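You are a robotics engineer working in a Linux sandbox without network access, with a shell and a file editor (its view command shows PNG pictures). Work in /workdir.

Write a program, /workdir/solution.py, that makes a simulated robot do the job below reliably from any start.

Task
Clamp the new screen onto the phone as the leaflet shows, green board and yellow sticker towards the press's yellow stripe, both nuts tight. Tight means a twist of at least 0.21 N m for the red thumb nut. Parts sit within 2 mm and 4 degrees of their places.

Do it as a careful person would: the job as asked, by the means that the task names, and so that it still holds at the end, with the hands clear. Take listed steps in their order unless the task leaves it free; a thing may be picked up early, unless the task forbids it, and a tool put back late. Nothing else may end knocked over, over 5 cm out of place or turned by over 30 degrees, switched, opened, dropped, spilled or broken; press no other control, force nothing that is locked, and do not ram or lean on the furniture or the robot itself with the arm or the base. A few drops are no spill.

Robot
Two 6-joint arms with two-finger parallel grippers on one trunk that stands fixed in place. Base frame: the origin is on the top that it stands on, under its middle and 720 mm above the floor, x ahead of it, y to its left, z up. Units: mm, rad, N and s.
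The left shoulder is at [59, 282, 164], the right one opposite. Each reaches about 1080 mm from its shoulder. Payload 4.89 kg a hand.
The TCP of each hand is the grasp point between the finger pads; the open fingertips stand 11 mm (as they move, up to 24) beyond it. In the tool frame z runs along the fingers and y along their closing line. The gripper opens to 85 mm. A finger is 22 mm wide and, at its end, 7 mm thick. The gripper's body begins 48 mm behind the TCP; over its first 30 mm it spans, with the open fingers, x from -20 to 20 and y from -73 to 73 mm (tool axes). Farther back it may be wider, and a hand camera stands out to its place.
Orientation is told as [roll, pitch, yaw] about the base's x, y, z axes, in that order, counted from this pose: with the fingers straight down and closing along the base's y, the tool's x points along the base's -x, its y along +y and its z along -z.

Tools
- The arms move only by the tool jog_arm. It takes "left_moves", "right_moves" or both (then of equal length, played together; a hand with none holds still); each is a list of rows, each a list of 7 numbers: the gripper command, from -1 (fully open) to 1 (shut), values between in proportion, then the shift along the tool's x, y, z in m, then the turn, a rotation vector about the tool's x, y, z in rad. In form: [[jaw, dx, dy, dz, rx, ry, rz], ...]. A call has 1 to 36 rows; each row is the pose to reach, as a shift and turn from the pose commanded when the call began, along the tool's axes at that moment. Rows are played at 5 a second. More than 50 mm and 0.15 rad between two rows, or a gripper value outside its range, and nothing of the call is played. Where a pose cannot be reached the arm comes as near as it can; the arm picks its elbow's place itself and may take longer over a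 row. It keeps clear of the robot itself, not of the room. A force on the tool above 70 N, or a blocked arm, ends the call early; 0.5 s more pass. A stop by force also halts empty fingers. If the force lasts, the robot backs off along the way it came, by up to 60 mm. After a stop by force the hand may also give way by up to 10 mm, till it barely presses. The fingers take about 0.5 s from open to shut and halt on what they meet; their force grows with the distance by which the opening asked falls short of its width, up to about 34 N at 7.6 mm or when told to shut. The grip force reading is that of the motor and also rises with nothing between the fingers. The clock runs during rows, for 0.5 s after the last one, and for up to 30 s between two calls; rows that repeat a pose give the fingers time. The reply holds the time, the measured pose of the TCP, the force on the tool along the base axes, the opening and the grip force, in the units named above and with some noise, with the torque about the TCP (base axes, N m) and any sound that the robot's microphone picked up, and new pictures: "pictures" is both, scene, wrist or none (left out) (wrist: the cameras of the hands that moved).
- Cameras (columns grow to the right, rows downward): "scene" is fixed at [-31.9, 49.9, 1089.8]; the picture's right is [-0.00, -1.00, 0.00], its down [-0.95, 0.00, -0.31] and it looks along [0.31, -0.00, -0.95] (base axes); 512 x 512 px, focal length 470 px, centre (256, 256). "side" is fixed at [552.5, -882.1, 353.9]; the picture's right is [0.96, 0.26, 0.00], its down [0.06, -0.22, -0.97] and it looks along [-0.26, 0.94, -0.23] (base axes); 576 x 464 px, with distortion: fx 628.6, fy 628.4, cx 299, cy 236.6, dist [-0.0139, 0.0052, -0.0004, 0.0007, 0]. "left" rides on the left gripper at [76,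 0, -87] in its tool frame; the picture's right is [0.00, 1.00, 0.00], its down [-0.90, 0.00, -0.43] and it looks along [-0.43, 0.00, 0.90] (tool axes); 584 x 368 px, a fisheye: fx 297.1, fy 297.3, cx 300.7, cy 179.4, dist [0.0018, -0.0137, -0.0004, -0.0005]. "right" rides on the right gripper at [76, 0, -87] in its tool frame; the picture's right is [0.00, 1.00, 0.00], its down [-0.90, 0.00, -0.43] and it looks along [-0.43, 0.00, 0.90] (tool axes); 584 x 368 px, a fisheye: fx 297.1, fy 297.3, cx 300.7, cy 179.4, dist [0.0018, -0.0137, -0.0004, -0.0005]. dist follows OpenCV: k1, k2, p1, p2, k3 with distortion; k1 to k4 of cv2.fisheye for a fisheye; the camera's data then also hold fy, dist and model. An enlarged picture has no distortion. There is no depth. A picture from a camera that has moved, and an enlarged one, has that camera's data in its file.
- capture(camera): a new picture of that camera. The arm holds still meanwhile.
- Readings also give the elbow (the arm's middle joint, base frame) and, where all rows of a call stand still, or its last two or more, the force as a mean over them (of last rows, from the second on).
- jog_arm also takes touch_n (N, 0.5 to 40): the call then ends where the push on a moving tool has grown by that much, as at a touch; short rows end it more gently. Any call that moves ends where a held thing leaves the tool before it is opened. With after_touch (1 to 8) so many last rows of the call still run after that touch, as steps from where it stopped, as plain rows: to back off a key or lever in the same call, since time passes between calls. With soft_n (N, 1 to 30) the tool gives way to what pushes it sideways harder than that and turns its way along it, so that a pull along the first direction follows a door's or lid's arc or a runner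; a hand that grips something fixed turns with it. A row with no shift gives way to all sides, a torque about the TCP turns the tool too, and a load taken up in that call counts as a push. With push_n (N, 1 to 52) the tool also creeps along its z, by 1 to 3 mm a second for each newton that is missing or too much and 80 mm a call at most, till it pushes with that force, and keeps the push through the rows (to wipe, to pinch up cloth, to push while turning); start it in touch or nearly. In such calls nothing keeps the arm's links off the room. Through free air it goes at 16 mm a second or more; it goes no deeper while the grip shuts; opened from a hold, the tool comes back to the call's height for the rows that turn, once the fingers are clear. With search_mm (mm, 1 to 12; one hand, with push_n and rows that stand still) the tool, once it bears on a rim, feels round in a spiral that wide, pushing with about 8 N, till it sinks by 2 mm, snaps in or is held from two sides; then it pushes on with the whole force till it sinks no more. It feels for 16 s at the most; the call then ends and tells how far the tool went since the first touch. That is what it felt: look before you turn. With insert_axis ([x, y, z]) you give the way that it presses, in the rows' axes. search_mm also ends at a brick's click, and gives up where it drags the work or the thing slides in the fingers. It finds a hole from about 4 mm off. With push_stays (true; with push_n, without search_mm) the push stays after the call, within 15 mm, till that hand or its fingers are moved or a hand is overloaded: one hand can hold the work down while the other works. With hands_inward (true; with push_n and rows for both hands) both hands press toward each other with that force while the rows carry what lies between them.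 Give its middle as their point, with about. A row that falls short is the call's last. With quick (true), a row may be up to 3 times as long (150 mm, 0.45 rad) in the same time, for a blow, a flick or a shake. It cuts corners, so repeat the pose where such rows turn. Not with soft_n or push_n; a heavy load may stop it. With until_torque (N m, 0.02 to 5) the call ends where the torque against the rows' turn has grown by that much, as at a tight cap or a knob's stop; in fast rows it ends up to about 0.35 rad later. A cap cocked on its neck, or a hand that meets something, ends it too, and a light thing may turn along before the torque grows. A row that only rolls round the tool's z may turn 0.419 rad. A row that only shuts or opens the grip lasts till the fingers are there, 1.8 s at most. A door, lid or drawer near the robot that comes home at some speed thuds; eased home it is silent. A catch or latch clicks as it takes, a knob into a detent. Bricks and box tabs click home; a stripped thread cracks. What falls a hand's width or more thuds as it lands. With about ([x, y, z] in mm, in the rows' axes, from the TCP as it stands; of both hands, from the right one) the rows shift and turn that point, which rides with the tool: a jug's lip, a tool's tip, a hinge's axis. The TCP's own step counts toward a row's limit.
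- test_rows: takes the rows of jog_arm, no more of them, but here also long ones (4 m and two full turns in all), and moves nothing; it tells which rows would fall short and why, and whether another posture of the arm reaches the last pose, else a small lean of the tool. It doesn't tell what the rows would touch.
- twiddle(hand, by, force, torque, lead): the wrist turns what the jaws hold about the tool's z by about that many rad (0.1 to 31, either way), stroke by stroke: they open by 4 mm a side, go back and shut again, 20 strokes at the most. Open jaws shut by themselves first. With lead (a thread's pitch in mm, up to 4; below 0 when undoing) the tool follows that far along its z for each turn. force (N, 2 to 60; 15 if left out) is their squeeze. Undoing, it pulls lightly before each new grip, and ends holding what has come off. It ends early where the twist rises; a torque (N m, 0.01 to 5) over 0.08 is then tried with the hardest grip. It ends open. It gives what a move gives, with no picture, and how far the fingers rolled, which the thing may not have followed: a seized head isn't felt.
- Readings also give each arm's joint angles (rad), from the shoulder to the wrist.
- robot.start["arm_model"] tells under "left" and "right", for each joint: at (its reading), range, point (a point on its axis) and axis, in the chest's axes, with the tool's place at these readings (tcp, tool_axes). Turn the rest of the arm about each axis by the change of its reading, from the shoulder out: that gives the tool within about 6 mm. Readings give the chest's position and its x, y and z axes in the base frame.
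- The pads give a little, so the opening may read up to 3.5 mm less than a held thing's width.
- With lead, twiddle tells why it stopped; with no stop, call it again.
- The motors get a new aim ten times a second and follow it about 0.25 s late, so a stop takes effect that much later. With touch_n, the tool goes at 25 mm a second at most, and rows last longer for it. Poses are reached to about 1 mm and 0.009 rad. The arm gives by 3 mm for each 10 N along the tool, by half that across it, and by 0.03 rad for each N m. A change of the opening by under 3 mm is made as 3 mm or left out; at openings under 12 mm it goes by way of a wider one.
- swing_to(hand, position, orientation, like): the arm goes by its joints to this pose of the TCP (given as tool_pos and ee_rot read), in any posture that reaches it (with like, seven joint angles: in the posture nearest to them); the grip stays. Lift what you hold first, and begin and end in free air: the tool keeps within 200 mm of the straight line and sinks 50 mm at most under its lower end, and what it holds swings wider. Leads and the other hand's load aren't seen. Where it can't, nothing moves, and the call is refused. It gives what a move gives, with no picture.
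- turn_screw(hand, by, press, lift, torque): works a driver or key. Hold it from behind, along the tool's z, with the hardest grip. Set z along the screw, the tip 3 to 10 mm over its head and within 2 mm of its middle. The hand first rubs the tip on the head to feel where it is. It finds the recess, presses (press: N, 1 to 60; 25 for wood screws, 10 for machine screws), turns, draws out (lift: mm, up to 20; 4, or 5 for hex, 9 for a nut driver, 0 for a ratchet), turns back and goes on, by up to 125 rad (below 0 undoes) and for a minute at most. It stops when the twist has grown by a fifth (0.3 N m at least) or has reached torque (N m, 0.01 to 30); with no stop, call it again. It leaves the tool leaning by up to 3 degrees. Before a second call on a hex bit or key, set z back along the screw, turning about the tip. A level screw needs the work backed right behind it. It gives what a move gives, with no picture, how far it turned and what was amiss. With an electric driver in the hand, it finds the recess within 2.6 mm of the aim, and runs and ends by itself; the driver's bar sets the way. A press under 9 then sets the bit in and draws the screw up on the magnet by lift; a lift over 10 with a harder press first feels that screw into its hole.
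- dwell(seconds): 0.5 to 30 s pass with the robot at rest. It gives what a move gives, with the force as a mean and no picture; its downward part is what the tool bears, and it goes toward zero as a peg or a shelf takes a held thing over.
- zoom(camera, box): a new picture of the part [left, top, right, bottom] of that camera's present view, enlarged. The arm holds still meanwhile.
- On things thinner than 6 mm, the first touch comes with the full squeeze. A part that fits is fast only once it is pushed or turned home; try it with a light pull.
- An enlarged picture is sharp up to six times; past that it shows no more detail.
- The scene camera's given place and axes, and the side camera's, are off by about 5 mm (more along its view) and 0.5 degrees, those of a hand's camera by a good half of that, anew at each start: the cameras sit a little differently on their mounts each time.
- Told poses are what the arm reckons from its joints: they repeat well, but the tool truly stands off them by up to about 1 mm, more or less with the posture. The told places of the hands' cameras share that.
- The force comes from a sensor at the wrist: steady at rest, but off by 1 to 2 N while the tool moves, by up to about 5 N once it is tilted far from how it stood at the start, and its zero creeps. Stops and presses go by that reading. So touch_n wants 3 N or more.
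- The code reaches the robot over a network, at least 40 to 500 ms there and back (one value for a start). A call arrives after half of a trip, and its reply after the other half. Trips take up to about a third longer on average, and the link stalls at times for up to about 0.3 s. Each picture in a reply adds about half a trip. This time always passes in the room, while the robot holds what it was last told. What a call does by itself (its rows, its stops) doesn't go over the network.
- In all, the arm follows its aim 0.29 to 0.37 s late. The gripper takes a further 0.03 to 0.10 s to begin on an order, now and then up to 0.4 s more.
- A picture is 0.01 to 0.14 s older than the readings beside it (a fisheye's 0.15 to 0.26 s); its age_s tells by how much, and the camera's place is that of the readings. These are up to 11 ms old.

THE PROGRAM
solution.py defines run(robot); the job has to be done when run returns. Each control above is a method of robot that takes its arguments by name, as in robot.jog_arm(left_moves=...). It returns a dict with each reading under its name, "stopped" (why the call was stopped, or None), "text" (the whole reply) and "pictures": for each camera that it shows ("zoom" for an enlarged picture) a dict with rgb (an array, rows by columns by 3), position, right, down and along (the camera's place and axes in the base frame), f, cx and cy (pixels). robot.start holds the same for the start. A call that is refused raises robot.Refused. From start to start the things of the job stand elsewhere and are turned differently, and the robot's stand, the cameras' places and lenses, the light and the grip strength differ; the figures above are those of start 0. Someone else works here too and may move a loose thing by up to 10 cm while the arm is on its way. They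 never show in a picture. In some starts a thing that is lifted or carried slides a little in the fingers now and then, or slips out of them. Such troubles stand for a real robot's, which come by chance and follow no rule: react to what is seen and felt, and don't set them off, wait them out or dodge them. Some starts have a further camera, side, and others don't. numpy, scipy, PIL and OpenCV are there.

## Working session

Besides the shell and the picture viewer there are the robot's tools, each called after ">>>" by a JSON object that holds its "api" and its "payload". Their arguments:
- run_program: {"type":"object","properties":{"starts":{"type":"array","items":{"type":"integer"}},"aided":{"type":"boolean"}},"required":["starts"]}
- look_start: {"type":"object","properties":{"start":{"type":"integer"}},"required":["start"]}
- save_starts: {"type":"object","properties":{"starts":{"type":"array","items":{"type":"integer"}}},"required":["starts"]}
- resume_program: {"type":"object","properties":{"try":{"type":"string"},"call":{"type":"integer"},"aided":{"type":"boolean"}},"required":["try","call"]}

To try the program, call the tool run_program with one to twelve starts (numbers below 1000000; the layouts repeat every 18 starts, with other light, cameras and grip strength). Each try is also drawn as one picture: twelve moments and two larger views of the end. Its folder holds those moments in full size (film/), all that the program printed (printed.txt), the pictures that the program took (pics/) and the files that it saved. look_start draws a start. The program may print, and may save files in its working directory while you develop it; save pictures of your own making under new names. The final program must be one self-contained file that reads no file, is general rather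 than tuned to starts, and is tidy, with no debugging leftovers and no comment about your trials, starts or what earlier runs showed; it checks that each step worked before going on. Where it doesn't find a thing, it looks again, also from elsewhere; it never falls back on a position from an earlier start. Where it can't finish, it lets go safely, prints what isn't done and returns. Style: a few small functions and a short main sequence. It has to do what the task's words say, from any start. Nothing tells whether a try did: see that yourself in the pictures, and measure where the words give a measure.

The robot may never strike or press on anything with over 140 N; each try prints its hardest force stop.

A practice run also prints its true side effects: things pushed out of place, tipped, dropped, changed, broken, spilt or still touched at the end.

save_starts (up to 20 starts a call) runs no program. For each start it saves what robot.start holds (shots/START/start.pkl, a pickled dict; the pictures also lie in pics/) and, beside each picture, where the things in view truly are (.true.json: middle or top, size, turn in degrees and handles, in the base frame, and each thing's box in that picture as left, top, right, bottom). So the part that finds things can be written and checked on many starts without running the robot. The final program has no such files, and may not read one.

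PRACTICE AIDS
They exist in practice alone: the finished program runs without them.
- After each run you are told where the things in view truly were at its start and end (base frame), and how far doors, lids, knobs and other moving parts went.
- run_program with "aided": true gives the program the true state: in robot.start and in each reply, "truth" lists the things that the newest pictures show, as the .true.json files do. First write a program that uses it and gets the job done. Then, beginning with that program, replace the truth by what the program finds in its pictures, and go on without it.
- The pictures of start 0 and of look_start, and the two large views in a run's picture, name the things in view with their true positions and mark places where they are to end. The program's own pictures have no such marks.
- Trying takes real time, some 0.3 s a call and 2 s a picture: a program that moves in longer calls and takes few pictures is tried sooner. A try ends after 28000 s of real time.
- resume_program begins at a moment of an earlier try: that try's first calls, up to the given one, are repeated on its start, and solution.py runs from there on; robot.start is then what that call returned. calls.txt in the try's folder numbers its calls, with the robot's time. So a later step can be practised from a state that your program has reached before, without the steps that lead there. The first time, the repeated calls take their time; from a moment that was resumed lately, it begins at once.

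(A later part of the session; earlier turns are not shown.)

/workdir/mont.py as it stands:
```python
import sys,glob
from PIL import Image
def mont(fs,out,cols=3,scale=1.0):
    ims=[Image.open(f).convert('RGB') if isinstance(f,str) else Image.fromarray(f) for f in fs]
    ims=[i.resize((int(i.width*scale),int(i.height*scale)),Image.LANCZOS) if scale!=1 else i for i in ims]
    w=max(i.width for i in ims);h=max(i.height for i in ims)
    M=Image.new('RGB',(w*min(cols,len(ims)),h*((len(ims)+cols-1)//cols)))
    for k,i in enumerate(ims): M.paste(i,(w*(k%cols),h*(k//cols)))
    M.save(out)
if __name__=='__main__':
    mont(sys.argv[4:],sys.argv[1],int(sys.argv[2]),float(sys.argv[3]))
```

```bash
cd /workdir && awk '/===== phone/,/===== blue/' runs/062_start39/log.txt | grep -v "KEY\|^  press\|Mishap" | cut -c1-200
```

```text
===== phone body 227.0
saved 1 at call 77
  sighting [434.00 290.00 0.00 | 0.00 0.00 -40.00] 0.77
  plan left 3 0
  hover left [('[434.80 291.26 0.84 | -0.09 -0.26 -37.60]', 0.73), ('[434.80 291.26 0.84 | -0.10 -0.26 -37.61]', 0.73), ('[434.80 291.26 0.88 | -0.08 -0.28 -37.61]', 0.73)]
  low [434.99 291.07 0.33 | -0.09 -0.05 -37.50] 1.0
  grip [0.07 -0.01 -21.57 | 0.03 0.18 0.20] 58.1 34.4 [-0.8  0.   0.3]
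  in hand [-0.15 0.20 -21.67 | 0.03 0.15 0.05] 1.0 58.1 
  STOP 89 jog_arm stopped in row 6 (left hand): the held thing left the tool; the commanded pose is now the measured one
  TROUBLE the left arm stopped in row 6 (left hand): the held thing left the tool; the commanded pose is now the measured one stopped in row 6 (left hand): the held thing left the tool; the commanded 
  seated [0.41 0.34 -3.57 | 0.16 6.49 -179.87] 0.08
  seated [-1.14 -0.43 13.57 | -0.24 -0.78 0.28] 0.18
  seated [-1.43 1.05 12.53 | 0.61 0.39 0.21] 0.23
  sighting [442.00 186.00 0.00 | 0.00 0.00 -55.00] 0.79
  plan left 4 0
  hover left [('[442.26 186.29 0.76 | 0.11 -0.28 -57.34]', 0.79), ('[442.26 186.29 0.76 | 0.11 -0.28 -57.34]', 0.79), ('[442.05 186.45 1.33 | -0.88 -0.05 -57.32]', 0.79)]
  low [442.44 186.22 0.30 | -0.00 -0.04 -57.46] 1.0
  grip [0.13 0.03 -21.10 | 0.11 -0.15 0.18] 58.1 34.7 [-0.8  0.4  0.5]
  in hand [-0.08 0.18 -21.19 | 0.06 -0.15 0.19] 1.0 58.1 
  STOP 119 jog_arm stopped in row 3 (left hand): the held thing left the tool; the commanded pose is now the measured one
  TROUBLE the phone body is not in the fingers None
  seated [1.12 0.58 -2.40 | 0.26 3.59 179.93] 0.06
  seated [-1.10 -0.49 13.93 | -0.20 -0.65 0.24] 0.18
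  seated [-1.41 1.00 12.64 | 0.70 0.35 0.18] 0.23
  sighting [440.00 184.00 0.00 | 0.00 0.00 -60.00] 0.85
  plan left 6 0
  hover left [('[440.43 185.61 0.54 | 0.02 0.01 -58.74]', 0.87), ('[440.43 185.61 0.54 | 0.01 0.02 -58.74]', 0.87), ('[440.42 185.61 0.55 | 0.01 0.01 -58.74]', 0.87)]
  low [441.07 185.68 0.17 | -0.02 0.01 -58.81] 1.0
  grip [0.06 -0.44 -21.33 | -0.14 -0.10 0.09] 58.1 34.8 [-0.4  0.8  0.5]
  in hand [0.01 0.19 -21.27 | -0.15 -0.13 0.02] 1.0 58.1 
  in hand [0.15 0.14 -21.38 | -0.15 -0.16 0.03] 0.88 58.1 
  STOP 158 jog_arm stopped in row 4 (left hand): the held thing left the tool; the commanded pose is now the measured one
  TROUBLE the phone body is not in the fingers None
  seated [-0.93 -3.60 6.18 | -21.87 -0.19 0.26] 0.33
  seated [-1.22 -0.50 5.65 | -22.12 0.27 0.68] 0.25
  seated [-1.38 -1.92 6.07 | -16.99 0.86 3.53] 0.28
  sighting [284.00 4.00 0.00 | 0.00 0.00 95.00] 0.47
  plan left 70 0
  hover left [('[284.48 9.50 30.93 | -15.76 0.75 94.19]', 0.72), ('[284.43 9.23 30.11 | -14.71 1.17 94.12]', 0.7), ('[284.51 9.38 30.59 | -15.84 0.71 94.20]', 0.71)]
  plan left 31 0
  hover left [('[284.73 10.17 31.19 | -15.77 0.81 94.06]', 0.77), ('[284.72 10.23 31.42 | -16.06 0.47 94.11]', 0.77), ('[284.72 10.17 31.20 | -15.77 0.80 94.06]', 0.76)]
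  low [285.17 9.67 31.12 | -16.18 1.00 94.04] 0.92
  grip [-0.10 -0.22 -21.68 | 0.09 0.03 -179.83] 58.1 34.9 [-0.4 -0.6  0.2]
  in hand [-0.10 0.21 -21.73 | -0.05 0.06 179.89] 0.9 58.1 
  in hand [-0.05 0.22 -21.84 | -0.16 0.09 179.86] 0.85 58.1 
  in hand [-0.04 0.22 -21.86 | -0.23 0.09 179.89] 0.77 58.1 
  in hand [-0.03 0.23 -21.86 | -0.26 0.11 179.89] 0.91 58.1 
  down True [0.25 0.14 0.38 | 0.04 0.21 -0.17] [-0.3  0.   3.2] [ 0.01  0.07 -0.02]
  seated [-0.02 0.36 -0.17 | 0.05 0.37 -0.09] 0.86
===== screen 589.2
saved 2 at call 206
  sighting [470.00 -12.00 0.00 | 0.00 0.00 90.00] 0.86
  plan left 19 0
  hover left [('[466.16 -11.68 7.12 | -0.14 0.42 87.16]', 0.74), ('[466.16 -11.68 7.11 | -0.16 0.43 87.16]', 0.74), ('[466.16 -11.68 7.11 | -0.16 0.43 87.16]', 0.74)]
  low [466.40 -11.19 7.96 | 0.02 0.23 87.24] 0.84
  grip [-0.28 -0.51 -18.94 | 0.02 -0.05 179.95] 58.1 35.1 [-0.7  0.2  2.9]
  in hand [-0.14 0.37 -18.67 | -0.31 -0.28 179.85] 0.9 58.1 
  STOP 218 jog_arm stopped in row 6 (left hand): the held thing left the tool; the commanded pose is now the measured one
  TROUBLE the left arm stopped in row 6 (left hand): the held thing left the tool; the commanded pose is now the measured one stopped in row 6 (left hand): the held thing left the tool; the commanded 
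  seated [0.31 -0.40 3.47 | -0.09 2.68 0.09] 0.63
  sighting [412.00 10.00 0.00 | 0.00 0.00 90.00] 0.59
  plan left 49 30
  hover left [('[406.19 10.55 7.28 | 16.33 -0.23 87.29]', 0.98), ('[406.19 10.55 7.29 | 16.35 -0.23 87.29]', 0.98), ('[406.19 10.56 7.31 | 16.36 -0.23 87.29]', 0.98)]
  plan left 51 30
  hover left [('[406.11 10.44 7.27 | 16.11 -0.04 87.13]', 0.75), ('[406.13 10.48 7.38 | 16.25 -0.05 87.13]', 0.75), ('[406.12 10.33 6.95 | 16.35 0.13 87.14]', 0.74)]
  low [407.70 11.46 9.11 | 15.69 -1.09 86.74] 0.78
  grip [29.47 -0.17 -25.08 | 0.22 -0.16 -179.94] 0.0 24.9 [0.  0.8 9.5]
  TROUBLE the fingers missed the screen None
  seated [0.92 -0.50 4.56 | -0.11 -0.16 -0.14] 0.67
===== blue pad 740.2
```

View /workdir/runs/062_start39/film.png

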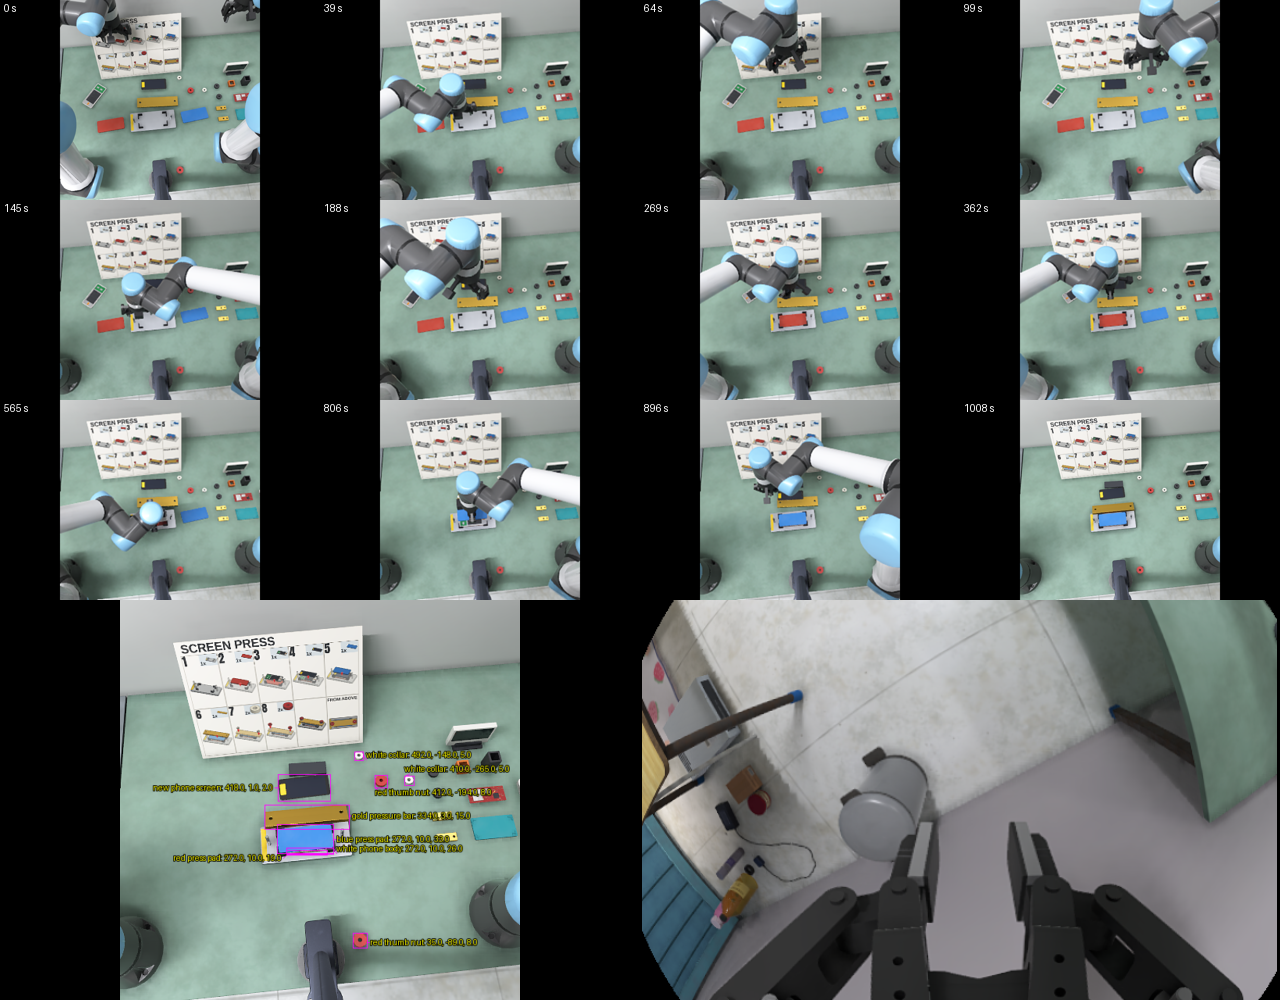

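```bash
cd /workdir && awk '/===== pressure/,/XXX/' runs/062_start39/log.txt | grep -v "^  press\|Mishap" | cut -c1-190; sed -n 355,372p runs/062_start39/calls.txt; python3 mont.py /tmp/m.png 3 1 $(ls runs/062_start39/pics/*.png | tail -9); ls runs/062_start39/pics/*.png | tail -9 | xargs -n1 basename | tr '\n' ' '
```

```text
===== pressure bar 822.1
saved 4 at call 289
  sighting [364.00 -22.00 0.00 | 0.00 0.00 90.00] 0.65
  plan right 39 -30
  hover right [('[368.62 -21.87 0.37 | 0.23 0.16 87.05]', 0.52), ('[368.64 -21.87 0.38 | 0.18 0.15 87.04]', 0.52), ('[368.65 -21.86 0.34 | 0.15 0.12 87.04]', 0.51)]
  low [368.64 -21.44 0.30 | -0.19 -0.18 87.04] 0.75
  KEY 296 jog_arm stopped in row 7 (right hand) the force on the tool changed by as much as was asked; the commanded pose now lies on the row's line, as far along as the tool got
  TROUBLE the fingers met something beside the pressure bar stopped in row 7 (right hand): the force on the tool changed by as much as was asked; the commanded pose now lies on the row's lin
  seated [0.97 -0.91 -3.61 | -0.09 -0.03 -0.89] 0.05
  seated [-1.63 -1.03 -0.13 | -0.18 -2.18 2.00] 0.05
  seated [-1.36 0.27 4.46 | -0.13 -5.40 -3.06] 0.04
  sighting [364.00 -22.00 0.00 | 0.00 0.00 90.00] 0.63
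  plan right 40 -30
  hover right [('[368.22 -22.04 1.67 | 0.67 0.73 86.99]', 0.51), ('[368.25 -21.98 1.26 | 0.66 0.51 87.02]', 0.51), ('[368.35 -21.95 1.09 | -0.01 0.36 87.03]', 0.5)]
  low [368.44 -21.47 -0.34 | 0.10 -0.06 87.03] 0.76
  KEY 321 jog_arm stopped in row 7 (right hand) the force on the tool changed by as much as was asked; the commanded pose now lies on the row's line, as far along as the tool got
  hook [0.27 0.05 -0.10 | 0.11 -0.11 -0.07] [-0.3 -0.5  0.9]
  pulled [0.30 -129.72 0.10 | 0.23 -0.11 -0.07] [-0.1  1.2  2.1]
  TROUBLE the fingers met something beside the pressure bar None
  seated [0.81 -0.87 -3.83 | 0.00 0.26 -0.91] 0.07
  seated [-1.31 -0.90 7.82 | -0.22 -7.56 2.07] 0.06
  seated [-0.00 0.00 0.00 | 0.00 0.00 0.00] 0.0
  sighting [360.00 -146.00 0.00 | 0.00 0.00 85.00] 0.84
  plan right 9 0
  hover right [('[361.96 -144.83 1.26 | 1.91 0.26 87.13]', 0.76), ('[362.15 -144.83 1.23 | 0.18 0.20 87.14]', 0.76), ('[362.03 -144.82 1.20 | 1.18 0.29 87.13]', 0.76)]
  low [362.14 -144.62 -0.19 | 1.07 -0.40 87.12] 0.98
  grip [-0.50 -0.05 -23.69 | -0.13 0.23 0.03] 49.9 34.8 [-1.4 -0.8  1.7]
  in hand [-0.34 -0.08 -23.48 | -0.21 0.27 0.02] 0.84 49.9 
  in hand [0.65 -0.09 -23.59 | -0.22 0.67 0.06] 0.77 49.9 
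  STOP 361 jog_arm stopped in row 3 (right hand): the held thing left the tool; the commanded pose is now the measured one
  KEY 361 jog_arm stopped in row 3 (right hand) the held thing left the tool; the commanded pose is now the measured one
  TROUBLE the pressure bar is not in the fingers stopped in row 3 (right hand): the held thing left the tool; the commanded pose is now the measured one
  STOP 364 jog_arm stopped in row 3 (right hand): the held thing left the tool; the commanded pose is now the measured one
  KEY 364 jog_arm stopped in row 3 (right hand) the held thing left the tool; the commanded pose is now the measured one
Stopped: the right arm stopped in row 3 (right hand): the held thing left the tool; the commanded pose is now the measured one. Not done: fit the pressure bar, fit the collar, fit the collar
355 973.4 s jog_arm
356 975.1 s jog_arm
357 977.7 s jog_arm
358 977.9 s zoom
359 978.2 s zoom
360 979.9 s jog_arm
361 981.5 s jog_arm
362 982.9 s jog_arm
363 983.2 s test_rows
364 984.4 s jog_arm
365 985.9 s jog_arm
366 987.1 s jog_arm
367 992.6 s jog_arm
368 998.2 s jog_arm
369 1003.7 s jog_arm
370 1004.9 s jog_arm
371 1006.0 s jog_arm
372 1007.7 s jog_arm
385_zoom.png 386_zoom.png 389_right.png 392_right.png 397_right.png 399_zoom.png 403_zoom.png 407_zoom.png 408_zoom.png 
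```

View /tmp/m.png

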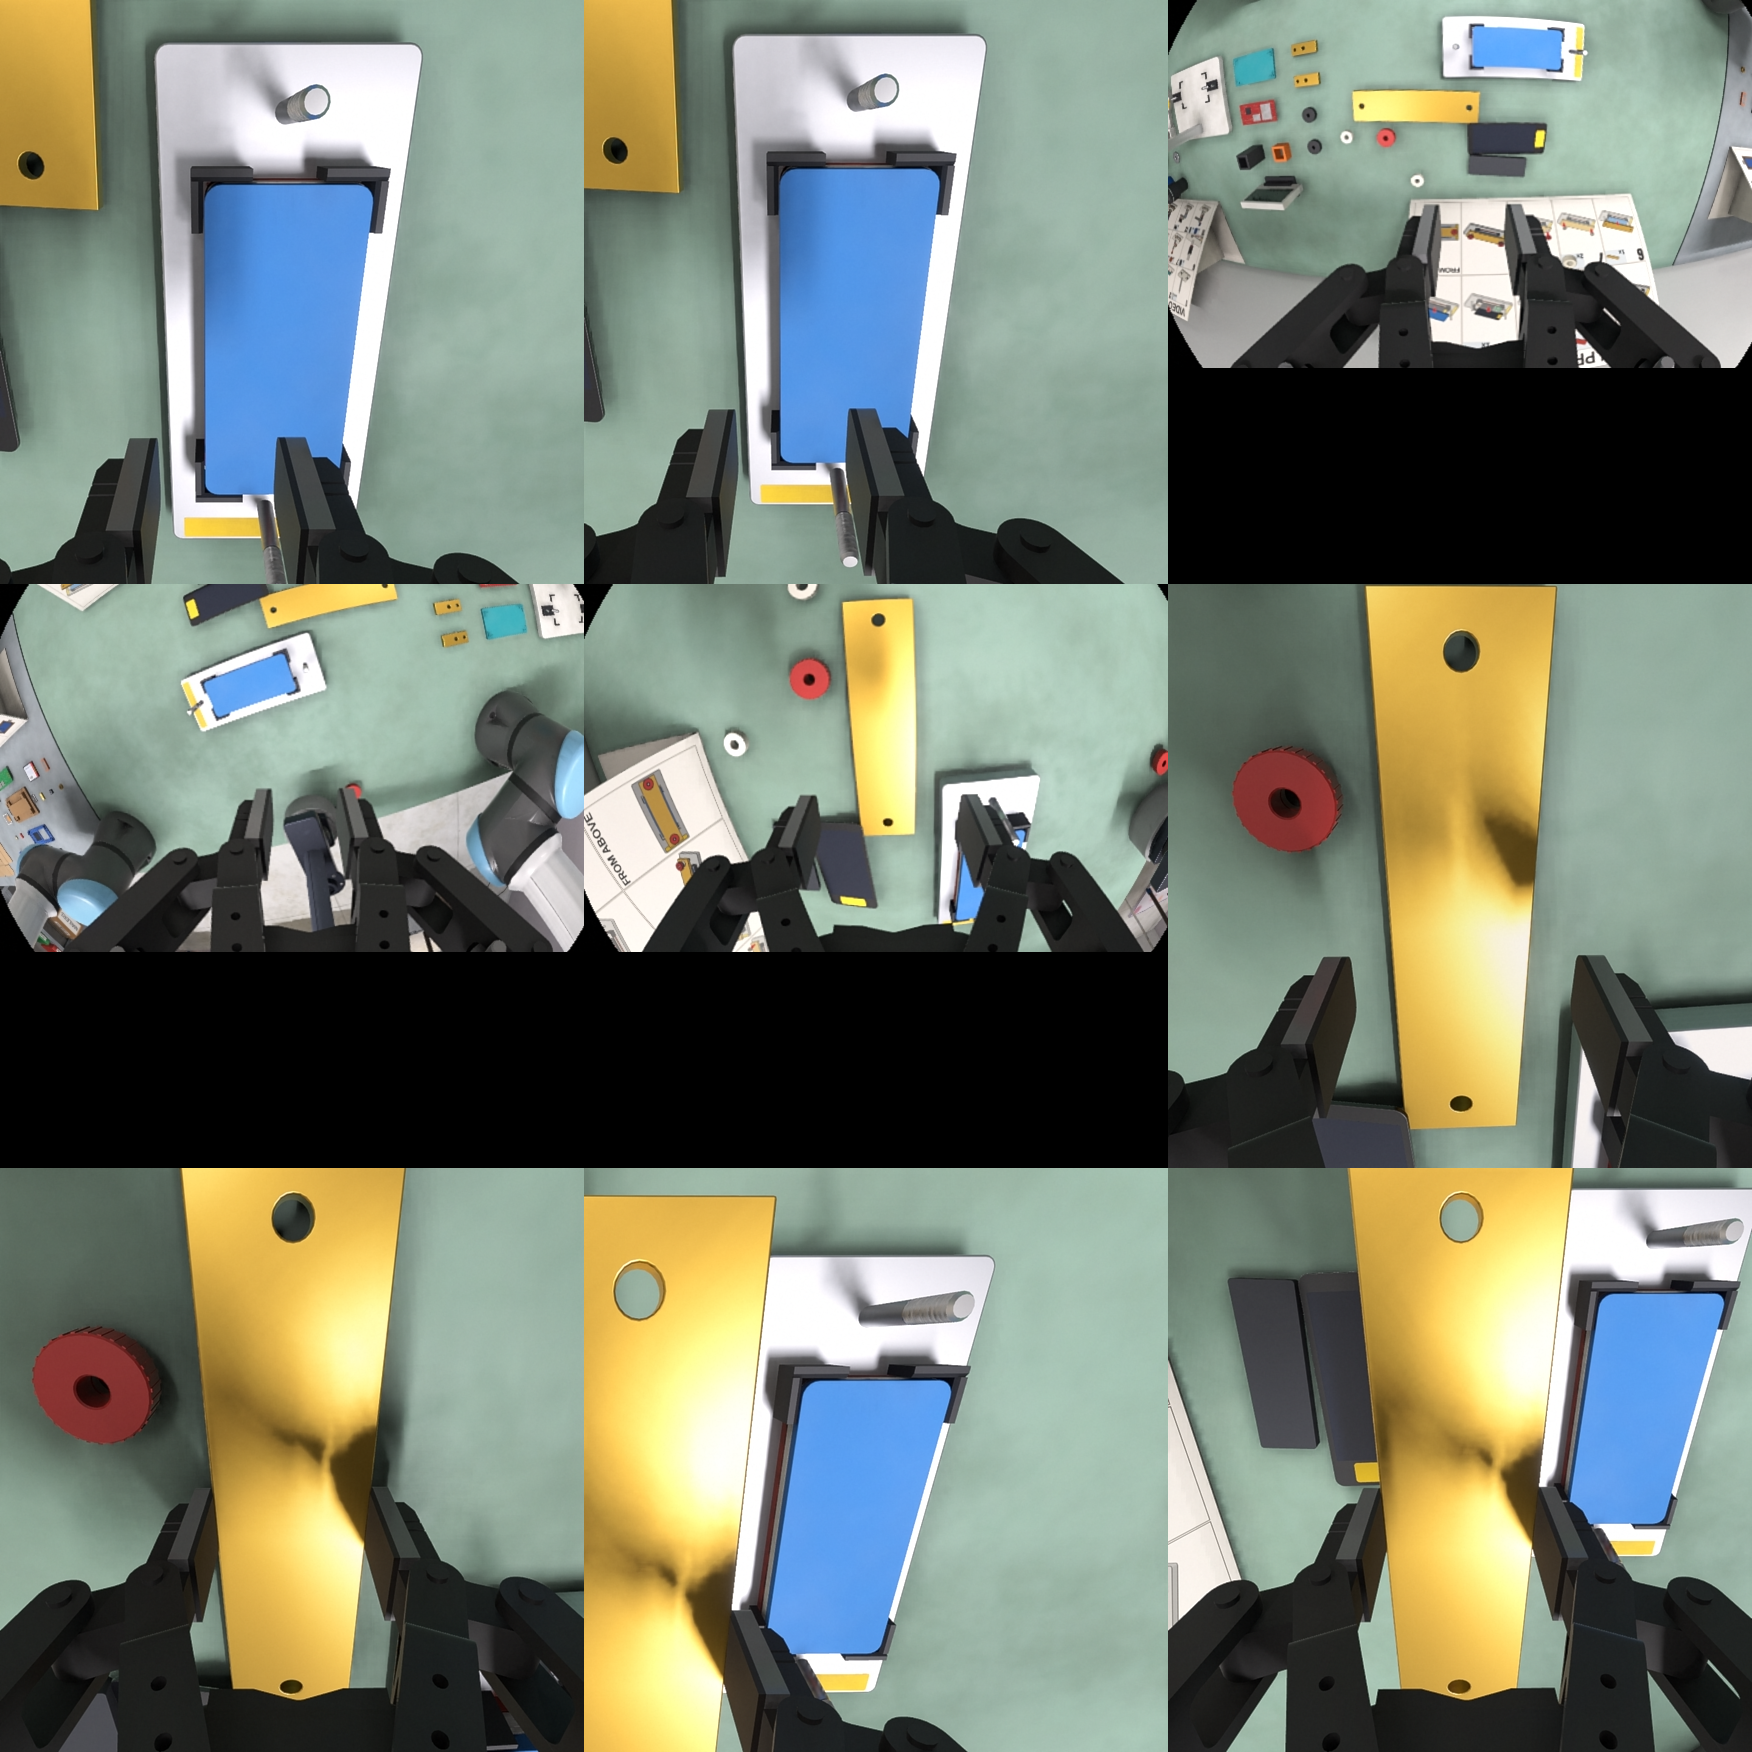

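```bash
cd /workdir && wc -l src/*.py && cat build.sh ex.sh && cat src/a_models.py
```

```text
  107 src/a_models.py
  191 src/b_vision.py
  140 src/c_arm.py
  669 src/d_job.py
 1107 total
cd /workdir; cat src/a_models.py src/b_vision.py src/c_arm.py src/d_job.py > solution.py; python3 -c "import solution"
cd /workdir; cat src/a_models.py src/b_vision.py src/c_arm.py src/d_job.py exp/h.py $(for e in "$@"; do echo exp/$e.py; done) > solution.py; python3 -c "import solution"
"""Clamp a new screen onto a phone in the screen press, in the leaflet's order.

Poses are 4x4 matrices in mm. A hand's frame sits at its TCP, with z up, y along the
closing line and x pointing away from its camera. A thing's frame sits in the middle of
its underside, with x toward the end that belongs at the press's yellow stripe.
"""
from collections import namedtuple
from contextlib import suppress
from copy import copy

import cv2
import numpy as np
from numpy.linalg import inv, norm
from scipy.ndimage import gaussian_filter, map_coordinates
from scipy.optimize import least_squares
from scipy.spatial.transform import Rotation


class Trouble(Exception):
    """A step cannot be finished."""


# ---------------------------------------------------------------- poses

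def pose(x=0.0, y=0.0, z=0.0, roll=0.0, pitch=0.0, yaw=0.0):
    matrix = np.eye(4)
    matrix[:3, :3] = Rotation.from_euler("xyz", [roll, pitch, yaw]).as_matrix()
    matrix[:3, 3] = x, y, z
    return matrix


def numbers(matrix):
    """The arguments of pose() that give this matrix."""
    return np.r_[matrix[:3, 3], Rotation.from_matrix(matrix[:3, :3]).as_euler("xyz")]


def moved(matrix, points):
    return points @ matrix[:3, :3].T + matrix[:3, 3]


def raised(matrix, by):
    return pose(z=by) @ matrix


def tilt(matrix):
    return np.arccos(min(matrix[2, 2], 1.0))


def wrap(angle):
    return (angle + np.pi) % (2 * np.pi) - np.pi


# ---------------------------------------------------------------- the things of the job

Face = namedtuple("Face", "points colour sign", defaults=[1])  # convex; sign -1 is a hole
Thing = namedtuple("Thing", "name length width height ways faces")  # ways 0 is round


def slab(length, width, radius, levels, x=0.0, y=0.0):
    """Corner points of a rounded rectangle, or a disc, at each of the given heights."""
    angles = (np.arange(32) + 0.5) * np.pi / 16
    rim = np.c_[np.cos(angles), np.sin(angles)]
    rim = np.unique(radius * rim + np.sign(rim) * (np.array([length, width]) / 2 - radius), axis=0)
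    return np.array([[x + u, y + v, z] for z in levels for u, v in rim])


def disc(diameter, levels, x=0.0):
    return slab(diameter, diameter, diameter / 2, levels, x)


def brackets():
    """The eight chamfered walls that hold the stack at its corners."""
    end = np.r_[slab(4, 21, 0, [16, 34.4], 66.6, 23.1), slab(2.4, 21, 0, [36], 67.4, 23.1)]
    side = np.r_[slab(21, 4, 0, [16, 34.4], 58.1, 31.6), slab(21, 2.4, 0, [36], 58.1, 32.4)]
    return [Face(wall * [u, v, 1], "dark") for wall in (end, side) for u in (1, -1) for v in (1, -1)]


STUDS = (86.0, -86.0)
STUD_TOP = 75.0
THREAD = 7.5  # how far above its seat a nut meets the thread
PITCH = 1.25
BRACKET_TOP = 36.0
PLATE = Thing("press", 214, 92, 16, 1, [
    Face(slab(213.2, 91.2, 5, [15.7]), "pale"),
    Face(slab(11.8, 79.8, 0, [16], 99.1), "yellow")])
EMPTY_PRESS = PLATE._replace(faces=PLATE.faces + brackets())
RED_PAD = Thing("red pad", 128, 58, 6, 2, [Face(slab(128, 58, 6, [0.5, 5.7]), "red")])
BLUE_PAD = Thing("blue pad", 128, 58, 6, 2, [Face(slab(128, 58, 6, [0.5, 5.7]), "blue")])
PHONE = Thing("phone body", 128, 58, 8, 1, [
    Face(slab(128, 58, 6, [7.9]), "pale"),
    Face(slab(66, 46, 2, [6.1], -8), "dark"),
    Face(slab(30, 50, 2, [6.1], 45), "green"),
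    Face(slab(12, 8, 0, [6.1], -51), "orange")])
SCREEN = Thing("screen", 128, 58, 4, 1, [
    Face(slab(127.9, 57.9, 6, [3.8]), "dark"),
    Face(slab(14.2, 30.2, 2, [4], 54.1), "yellow")])
BAR = Thing("pressure bar", 202, 50, 10, 2, [Face(slab(202, 50, 0, [9.8]), "yellow")] + [
    Face(disc(9.6, [9.8], x), "yellow", -1) for x in STUDS])
COLLAR = Thing("collar", 22, 22, 9, 0, [
    Face(disc(22.1, [0.5, 8.5]), "white"), Face(disc(9, [8.5]), "white", -1)])
NUT = Thing("thumb nut", 30, 30, 15, 0, [
    Face(disc(30.2, [5.6, 14.5]), "red"), Face(disc(8.7, [14.6]), "red", -1)])

# The leaflet's steps: each part, and its seat along the press and above the bench.
STEPS = [(RED_PAD, 0, 16), (PHONE, 0, 22), (SCREEN, 0, 28), (BLUE_PAD, 0, 32), (BAR, 0, 38),
         *[(COLLAR, x, 48) for x in STUDS], *[(NUT, x, 57) for x in STUDS]]
```

```bash
cd /workdir && cat src/b_vision.py
```

```text
# ---------------------------------------------------------------- seeing

CELL = 2.0
BENCH = np.stack(np.meshgrid(np.arange(-140, 700, CELL), np.arange(-480, 560, CELL), indexing="ij"), -1)
CONTRAST = {"red": (1, -1, 0), "blue": (-1, 0, 1), "green": (-1, 1, 0), "yellow": (1, 0, -1), "orange": (1, 0, -1),
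            "dark": (-0.33, -0.33, -0.33), "pale": (0.4, 0, 0.6)}


def camera_pose(picture):
    axes = np.array([picture["right"], picture["down"], picture["along"]]).T
    matrix = pose(*picture["position"])
    matrix[:3, :3] = Rotation.from_matrix(axes).as_matrix()
    return matrix


class View:
    """A picture and the pose of its camera."""

    def __init__(self, picture, camera=None):
        self.data = picture
        self.camera = camera_pose(picture) if camera is None else camera
        self.rgb = gaussian_filter(picture["rgb"].astype(np.float32), (0.8, 0.8, 0))
        self.hidden = np.zeros(self.rgb.shape[:2], np.uint8)

    def behind(self, solids):
        """The same view, with whatever lies behind these convex solids left out."""
        view = copy(self)
        view.hidden = self.hidden.copy()
        for points in solids:
            hull = cv2.convexHull(self.project(points).clip(-9999, 9999).astype(np.int32))
            cv2.fillConvexPoly(view.hidden, hull, 1)
            cv2.polylines(view.hidden, [hull], True, 1, int(self.data["f"] / 100) + 2)
        return view

    def project(self, points, change=np.eye(4)):
        """Pixels of points in the base frame."""
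        local = moved(inv(self.camera @ change), points)
        across, depth = norm(local[..., :2], axis=-1) + 1e-9, local[..., 2]
        if self.data.get("model") == "fisheye":
            angle = np.arctan2(across, depth)
            radius = angle * np.polyval([*self.data["dist"][::-1], 1], angle ** 2)
        else:
            radius = across / np.maximum(depth, 1e-3)
        centre = [self.data["cx"] - 0.5, self.data["cy"] - 0.5]
        return local[..., :2] * (self.data["f"] * radius / across)[..., None] + centre

    def colours(self, z):
        """Masks over BENCH of the colours seen on the level z, judged against the mat's."""
        pixels = self.project(np.dstack([BENCH, np.full(BENCH.shape[:2], z)])).astype(np.float32)
        rgb = cv2.remap(self.rgb, pixels, None, cv2.INTER_LINEAR) + 4
        seen = rgb.max(2) > 5
        logs = np.log(rgb / mat_colour(rgb[seen]))
        red, blue, light = logs[..., 0] - logs[..., 1], logs[..., 2] - logs[..., 1], logs.mean(2)
        mat = (abs(red) < 0.085) & (abs(blue) < 0.13) & (light > -1.3)
        grey = ~mat & (red > -0.05) & (red < 0.5) & (blue > -0.2)
        masks = {"mat": mat, "red": (red > 0.6) & (blue > -0.45), "blue": (red < -0.2) & (blue > 0.3),
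                 "green": (red < -0.11) & (blue < 0), "yellow": (red > 0.15) & (blue < -0.4),
                 "dark": grey & (light < -0.4), "pale": grey & (light > -0.5), "white": grey & (light > 0.1)}
        return {name: (mask & seen).astype(np.float32) for name, mask in masks.items()}


def mat_colour(samples):
    """The commonest greenish colour among the samples."""
    hues = np.log(samples[:, [0, 2]] / samples[:, [1]])
    counts, reds, blues = np.histogram2d(*hues.T, bins=(35, 50), range=((-0.8, -0.1), (-0.6, 0.4)))
    red, blue = np.unravel_index(gaussian_filter(counts, 1).argmax(), counts.shape)
    distance = norm(hues - [reds[red] + 0.01, blues[blue] + 0.01], axis=1)
    return np.median(samples[distance < distance.min() + 0.08], 0)


def at(field, points):
    """Values of a field over BENCH at these points."""
    cells = (np.atleast_2d(points)[:, :2] - BENCH[0, 0]) / CELL
    return map_coordinates(field, cells.T, order=1, mode="nearest")


def paint(image, points, value, origin=BENCH[0, 0]):
    """Fill the outline of points, as seen from above."""
    cells = np.round((points[:, :2] - origin) / CELL * 16).astype(np.int32)
    cv2.fillConvexPoly(image, cv2.convexHull(cells[:, ::-1].copy()), value, shift=4)


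def distance_to(mask):
    return CELL * cv2.distanceTransform((mask == 0).astype(np.uint8), cv2.DIST_L2, 5)


def spot(view, thing, z=0.0):
    """Where the thing's pattern of colours shows, lying at height z: (score, pose), best first."""
    masks = view.colours(z + thing.height)
    plain = len({face.colour for face in thing.faces}) == 1  # then it must stand out from its ground
    fields = [0.5 + 0.5 * masks["mat"] - plain * masks[thing.faces[0].colour]]
    fields += [masks[thing.faces[0].colour]]
    fields += [cv2.dilate(masks[face.colour], np.ones((3, 3))) if face.sign > 0 and face.colour in masks else None
               for face in thing.faces[1:]]  # blur narrows the small marks
    half = int((np.hypot(thing.length, thing.width) / 2 + 12) / CELL)
    origin = np.full(2, -half * CELL)
    best, best_yaw = np.zeros((2, *BENCH.shape[:2]))
    for yaw in np.arange(0, 2 * np.pi / thing.ways, np.pi / 36) if thing.ways else [0]:
        labels = np.full((2 * half + 1,) * 2, -1, np.int32)
        for margin, label in ((18, 0), (6, -1)):
            ring = slab(thing.length + margin, thing.width + margin, 14, [0])
            paint(labels, moved(pose(yaw=yaw), ring), label, origin)
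        for label, face in enumerate(thing.faces, 1):
            paint(labels, moved(pose(yaw=yaw), face.points), label, origin)
        score = np.ones(BENCH.shape[:2])
        for label, field in enumerate(fields):
            if field is not None:
                region = (labels == label).astype(np.float32)
                score *= cv2.filter2D(field, -1, region / region.sum()).clip(0)
        best_yaw[score > best] = yaw
        best = np.maximum(best, score)
    found = []
    while best.max() > 0.2 and len(found) < 4:
        cell = np.unravel_index(best.argmax(), best.shape)
        found.append((best[cell], pose(*BENCH[cell], z, yaw=best_yaw[cell])))
        best[norm(BENCH - BENCH[cell], axis=2) < 0.7 * thing.length] = 0
    return found


def edges(view, face, place, reach, change):
    """Find a face's outline within reach (mm) of where it should show.

    Returns, for each point of the outline that lies in the picture: the point on the thing,
    the pixel found, the outline's normal in mm per pixel, and whether the edge is clear.
    """
    corners = view.project(moved(place, face.points), change).astype(np.float32)
    hull = cv2.convexHull(corners, returnPoints=False)[:, 0]
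    points, normals = [], []
    for i, j in zip(hull, np.roll(hull, -1)):
        count = int(norm(face.points[j] - face.points[i]) / 1.5) + 1
        points += list(np.linspace(face.points[i], face.points[j], 2 * count + 1)[1::2])
        normals += [(corners[j] - corners[i])[::-1] * [1, -1]] * count
    points, normals = np.array(points), np.array(normals) / (norm(normals, axis=1)[:, None] + 1e-9)
    pixels = view.project(moved(place, points), change)
    scale = view.data["f"] / norm(moved(place, points.mean(0)) - view.camera[:3, 3])
    steps = np.arange(-int(reach * scale) - 3, int(reach * scale) + 4)
    rays = pixels[:, None] + normals[:, None] * steps[:, None]
    profile = cv2.remap(view.rgb, rays.astype(np.float32), None, cv2.INTER_LINEAR, borderMode=cv2.BORDER_REPLICATE)
    if face.colour in CONTRAST:
        slope = (profile[:, :-2] - profile[:, 2:]) @ CONTRAST[face.colour] * face.sign
    else:  # white may show lighter or darker than its ground
        ratio = np.log((profile[:, :-2] + 20) / (profile[:, 2:] + 20))
        slope = 250 * norm(ratio - 0.6 * ratio.mean(2, keepdims=True), axis=2)
    peak = (slope * (1 - 0.5 * (steps[1:-1] / steps[-1]) ** 2))[:, 1:-1].argmax(1) + 1
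    before, top, after = (slope[np.arange(len(peak)), peak + k] for k in (-1, 0, 1))
    offset = steps[1:-1][peak] + (0.5 * (before - after) / np.minimum(before - 2 * top + after, -1e-3)).clip(-1, 1)
    clear = (top > max(5, 0.25 * np.percentile(top, 80))) & (peak > 1) & (peak < slope.shape[1] - 2)
    inside = ((pixels > 2) & (pixels < np.array(view.hidden.shape[::-1]) - 3)).all(1)
    inside &= map_coordinates(view.hidden, pixels.T[::-1], order=0) == 0
    return [a[inside] for a in (points, pixels + normals * offset[:, None], normals / scale, clear)]


def fit(views, thing, guess, spread, reach, squeeze=1e-6, camera_spread=()):
    """Fit the thing's outlines to the pictures, from a guess that is good to about spread.

    Returns its pose, the share of its outlines that the pictures bear out, and the change of
    the camera's mount, which is fitted too if camera_spread is given.
    """
    spread = np.r_[spread, squeeze, camera_spread]
    state = np.zeros(len(spread))

    def unpack(values):
        return guess @ pose(*values[:6]) @ np.diag([1, 1 + values[6], 1, 1]), pose(*values[7:])

    def misses(values):
        place, change = unpack(values)
        return np.concatenate([((view.project(moved(place, points), change) - pixels) * normals).sum(1)
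                               for view, (points, pixels, normals, _) in zip(views, found)])

    for span in np.geomspace(reach, 0.8, 5):
        place, change = unpack(state)
        found = [[np.concatenate(column) for column in
                  zip(*[edges(view, face, place, span, change) for face in thing.faces])] for view in views]
        clear = np.concatenate([columns[3] for columns in found])
        if clear.sum() < 12:
            return guess, 0.0, np.eye(4)
        weight = np.sqrt(clear.sum() / len(views) / 8) * 0.15

        def residuals(values):
            return np.r_[soften(misses(values)[clear], span / 4), weight * soften(values / spread, 2.0)]

        state = least_squares(residuals, state, x_scale=spread, max_nfev=12).x
    support = np.mean(clear & (abs(misses(state)) < 0.5))
    return guess @ pose(*state[:6]), support, pose(*state[7:])


def soften(errors, scale):
    """Errors as least squares should see them, so that those far beyond scale count little."""
    return np.sign(errors) * scale * np.sqrt(np.log1p((errors / scale) ** 2))
```

```bash
cd /workdir && cat src/c_arm.py
```

```text
# ---------------------------------------------------------------- moving

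TOOL_AXES = np.array([-1.0, 1.0, -1.0])  # the tool's axes, as signs of the hand frame's
WRIST_OFFSET = 138.0  # how far the TCP lies beside the plane that an arm swings in
JOINT_STEPS = np.array([0.5, 0.5, 0.5, 0.002, 0.002, 0.005])  # the miss that the motors' steps explain
OPEN = 85.0


def fingertips(opening):
    """How far the fingertips stand beyond the TCP."""
    return np.interp(opening, [22, 30, 44, 58, 72, 85], [24.5, 24.1, 22.2, 19.8, 16.0, 11.2])


def line(start, goal, step=40.0):
    """Poses along a straight line, one for each row."""
    shift = goal[:3, 3] - start[:3, 3]
    turn = Rotation.from_matrix(start[:3, :3].T @ goal[:3, :3]).as_rotvec()
    poses = []
    for part in np.linspace(0, 1, int(max(norm(shift) / step, norm(turn) / 0.12)) + 2)[1:]:
        poses.append(pose(*start[:3, 3] + part * shift))
        poses[-1][:3, :3] = start[:3, :3] @ Rotation.from_rotvec(part * turn).as_matrix()
    return poses


class Arm:
    """One arm, with its gripper and hand camera."""

    def __init__(self, robot, side):
        self.robot, self.side, self.reply = robot, side, robot.start
        self.outward = 1 if side == "left" else -1
        self.base = np.array(robot.start["arm_model"][side]["point"][0][:2])
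        self.lens = robot.start["pictures"][side]
        self.mount = inv(self.pose) @ camera_pose(self.lens)
        self.aim, self.opening = self.pose, OPEN

    def read(self, name):
        return np.array(self.reply[f"{self.side}_{name}"])

    @property
    def pose(self):
        return pose(*self.read("tool_pos"), *self.read("ee_rot"))

    @property
    def twist(self):
        return self.polar(self.aim)[5]

    def rows(self, poses):
        rows, last = [], np.zeros(3)
        for target in poses:
            step = inv(self.aim) @ target
            turn = Rotation.from_matrix(step[:3, :3]).as_rotvec()
            last = min(turn, turn * (1 - 2 * np.pi / (norm(turn) + 1e-9)), key=lambda t: norm(t - last))
            rows.append(np.r_[1 - 2 * self.opening / OPEN, step[:3, 3] * TOOL_AXES / 1000, last * TOOL_AXES].tolist())
        return {f"{self.side}_moves": rows}

    def reaches(self, poses):
        some = poses[::-(len(poses) // 30 + 1)][::-1]
        return "every row is in reach" in self.robot.test_rows(**self.rows(some))["text"]

    def play(self, poses, **options):
        """Run through the poses. False if the arm was stopped or fell short."""
        chunks = [poses[first:first + 24] for first in range(0, len(poses), 24)]
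        return all(self.arrived(self.robot.jog_arm(**self.rows(chunk), **options), chunk[-1]) for chunk in chunks)

    def arrived(self, reply, goal):
        """Take in the reply to a move. False if the arm was stopped or fell short."""
        self.reply = reply
        miss = numbers(inv(goal) @ self.pose)
        if reply["stopped"] or norm(miss[:3]) > 4 or norm(miss[3:]) > 0.04:
            self.aim = self.pose
            return False
        # Rows count from the commanded pose, which is not told: it is reckoned from the misses.
        self.aim = goal @ pose(*miss - 0.75 * miss.clip(-JOINT_STEPS, JOINT_STEPS))
        return True

    def move(self, goal, step=40.0, **options):
        return self.play(line(self.aim, goal, step) + [goal], **options)

    def roll(self, twist, lead=0.0, **options):
        """Roll the hand about its own axis to this twist, following a thread of that lead."""
        by = twist - self.twist
        turns = [*np.linspace(0, by, int(abs(by) / 0.4) + 2)[1:], by]
        return self.play([self.aim @ pose(z=lead * turn / (2 * np.pi), yaw=turn) for turn in turns], **options)

    def jaws(self, opening):
        self.opening = min(opening, OPEN)
        self.play([self.aim] * 3)

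    def holds(self, width):
        return -5 < self.read("gripper_width") - width < 3

    def polar(self, place):
        """Distance and bearing from the arm's base, height, tilt, and the last joint's twist."""
        x, y, z, roll, pitch, yaw = numbers(place) - [*self.base, 0, 0, 0, 0]
        distance, bearing = np.hypot(x, y), np.arctan2(y, x)
        return np.array([distance, bearing, z, roll, pitch, wrap(yaw - self.heading(distance, bearing))])

    def heading(self, distance, bearing):
        return bearing + self.outward * np.arcsin(min(WRIST_OFFSET / distance, 1))

    def from_polar(self, distance, bearing, z, roll=0.0, pitch=0.0, twist=0.0):
        x, y = self.base + distance * np.array([np.cos(bearing), np.sin(bearing)])
        return pose(x, y, z, roll, pitch, twist + self.heading(distance, bearing))

    def route(self, goal, hub):
        """Poses that lead up, round the arm's base and down. Wide turns are made over the hub."""
        start, end, middle = self.polar(self.aim), self.polar(goal), self.polar(hub)
        twist = start[5].clip(-2.75, 2.75)
        stops = [start, np.r_[start[:5], twist], end.copy(), end]
        if abs(end[5] - twist) > 0.6:
            stops[2:2] = [np.r_[middle[:5], twist], np.r_[middle[:5], end[5]]]
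        for stop in stops[1:-1]:
            stop[2] = max(start[2], end[2])
        poses = []
        for a, b in zip(stops, stops[1:]):
            span = abs(b - a)
            length = norm([span[0], span[1] * max(a[0], b[0]), span[2]])
            count = int(max(length / 32, (span[3:].sum() + 1.5 * span[1] + span[0] / 400) / 0.13) + 0.98)
            poses += [self.from_polar(*a + (b - a) * k / count) for k in range(1, count + 1)]
            poses += poses[-1:] * (count > 0)
        return poses + [goal]

    def look(self, points=None):
        """A picture from the hand camera, enlarged on these points if any are given."""
        camera = self.pose @ self.mount
        if points is None:
            return View(self.robot.capture(camera=self.side)["pictures"][self.side], camera)
        pixels = View(self.lens, camera).project(points)
        size = np.array(self.lens["rgb"].shape[1::-1])
        low, high = (pixels.min(0) - 18).clip(0, size - 60), (pixels.max(0) + 18).clip(60, size)
        box = [int(edge) for edge in (*low, *high)]
        return View(self.robot.zoom(camera=self.side, box=box)["pictures"]["zoom"], camera)

    def fingers(self):
        """The two fingers as convex solids in the base frame."""
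        gap = self.read("gripper_width") / 2
        return [moved(self.pose, np.r_[slab(22, 7, 0, [2 - fingertips(2 * gap)], 0, side * (gap + 3.5)),
                                       slab(26, 14, 0, [-4], 0, side * (gap + 7)),
                                       slab(36, 50, 0, [25, 45], 0, side * (gap + 20))]) for side in (1, -1)]
```

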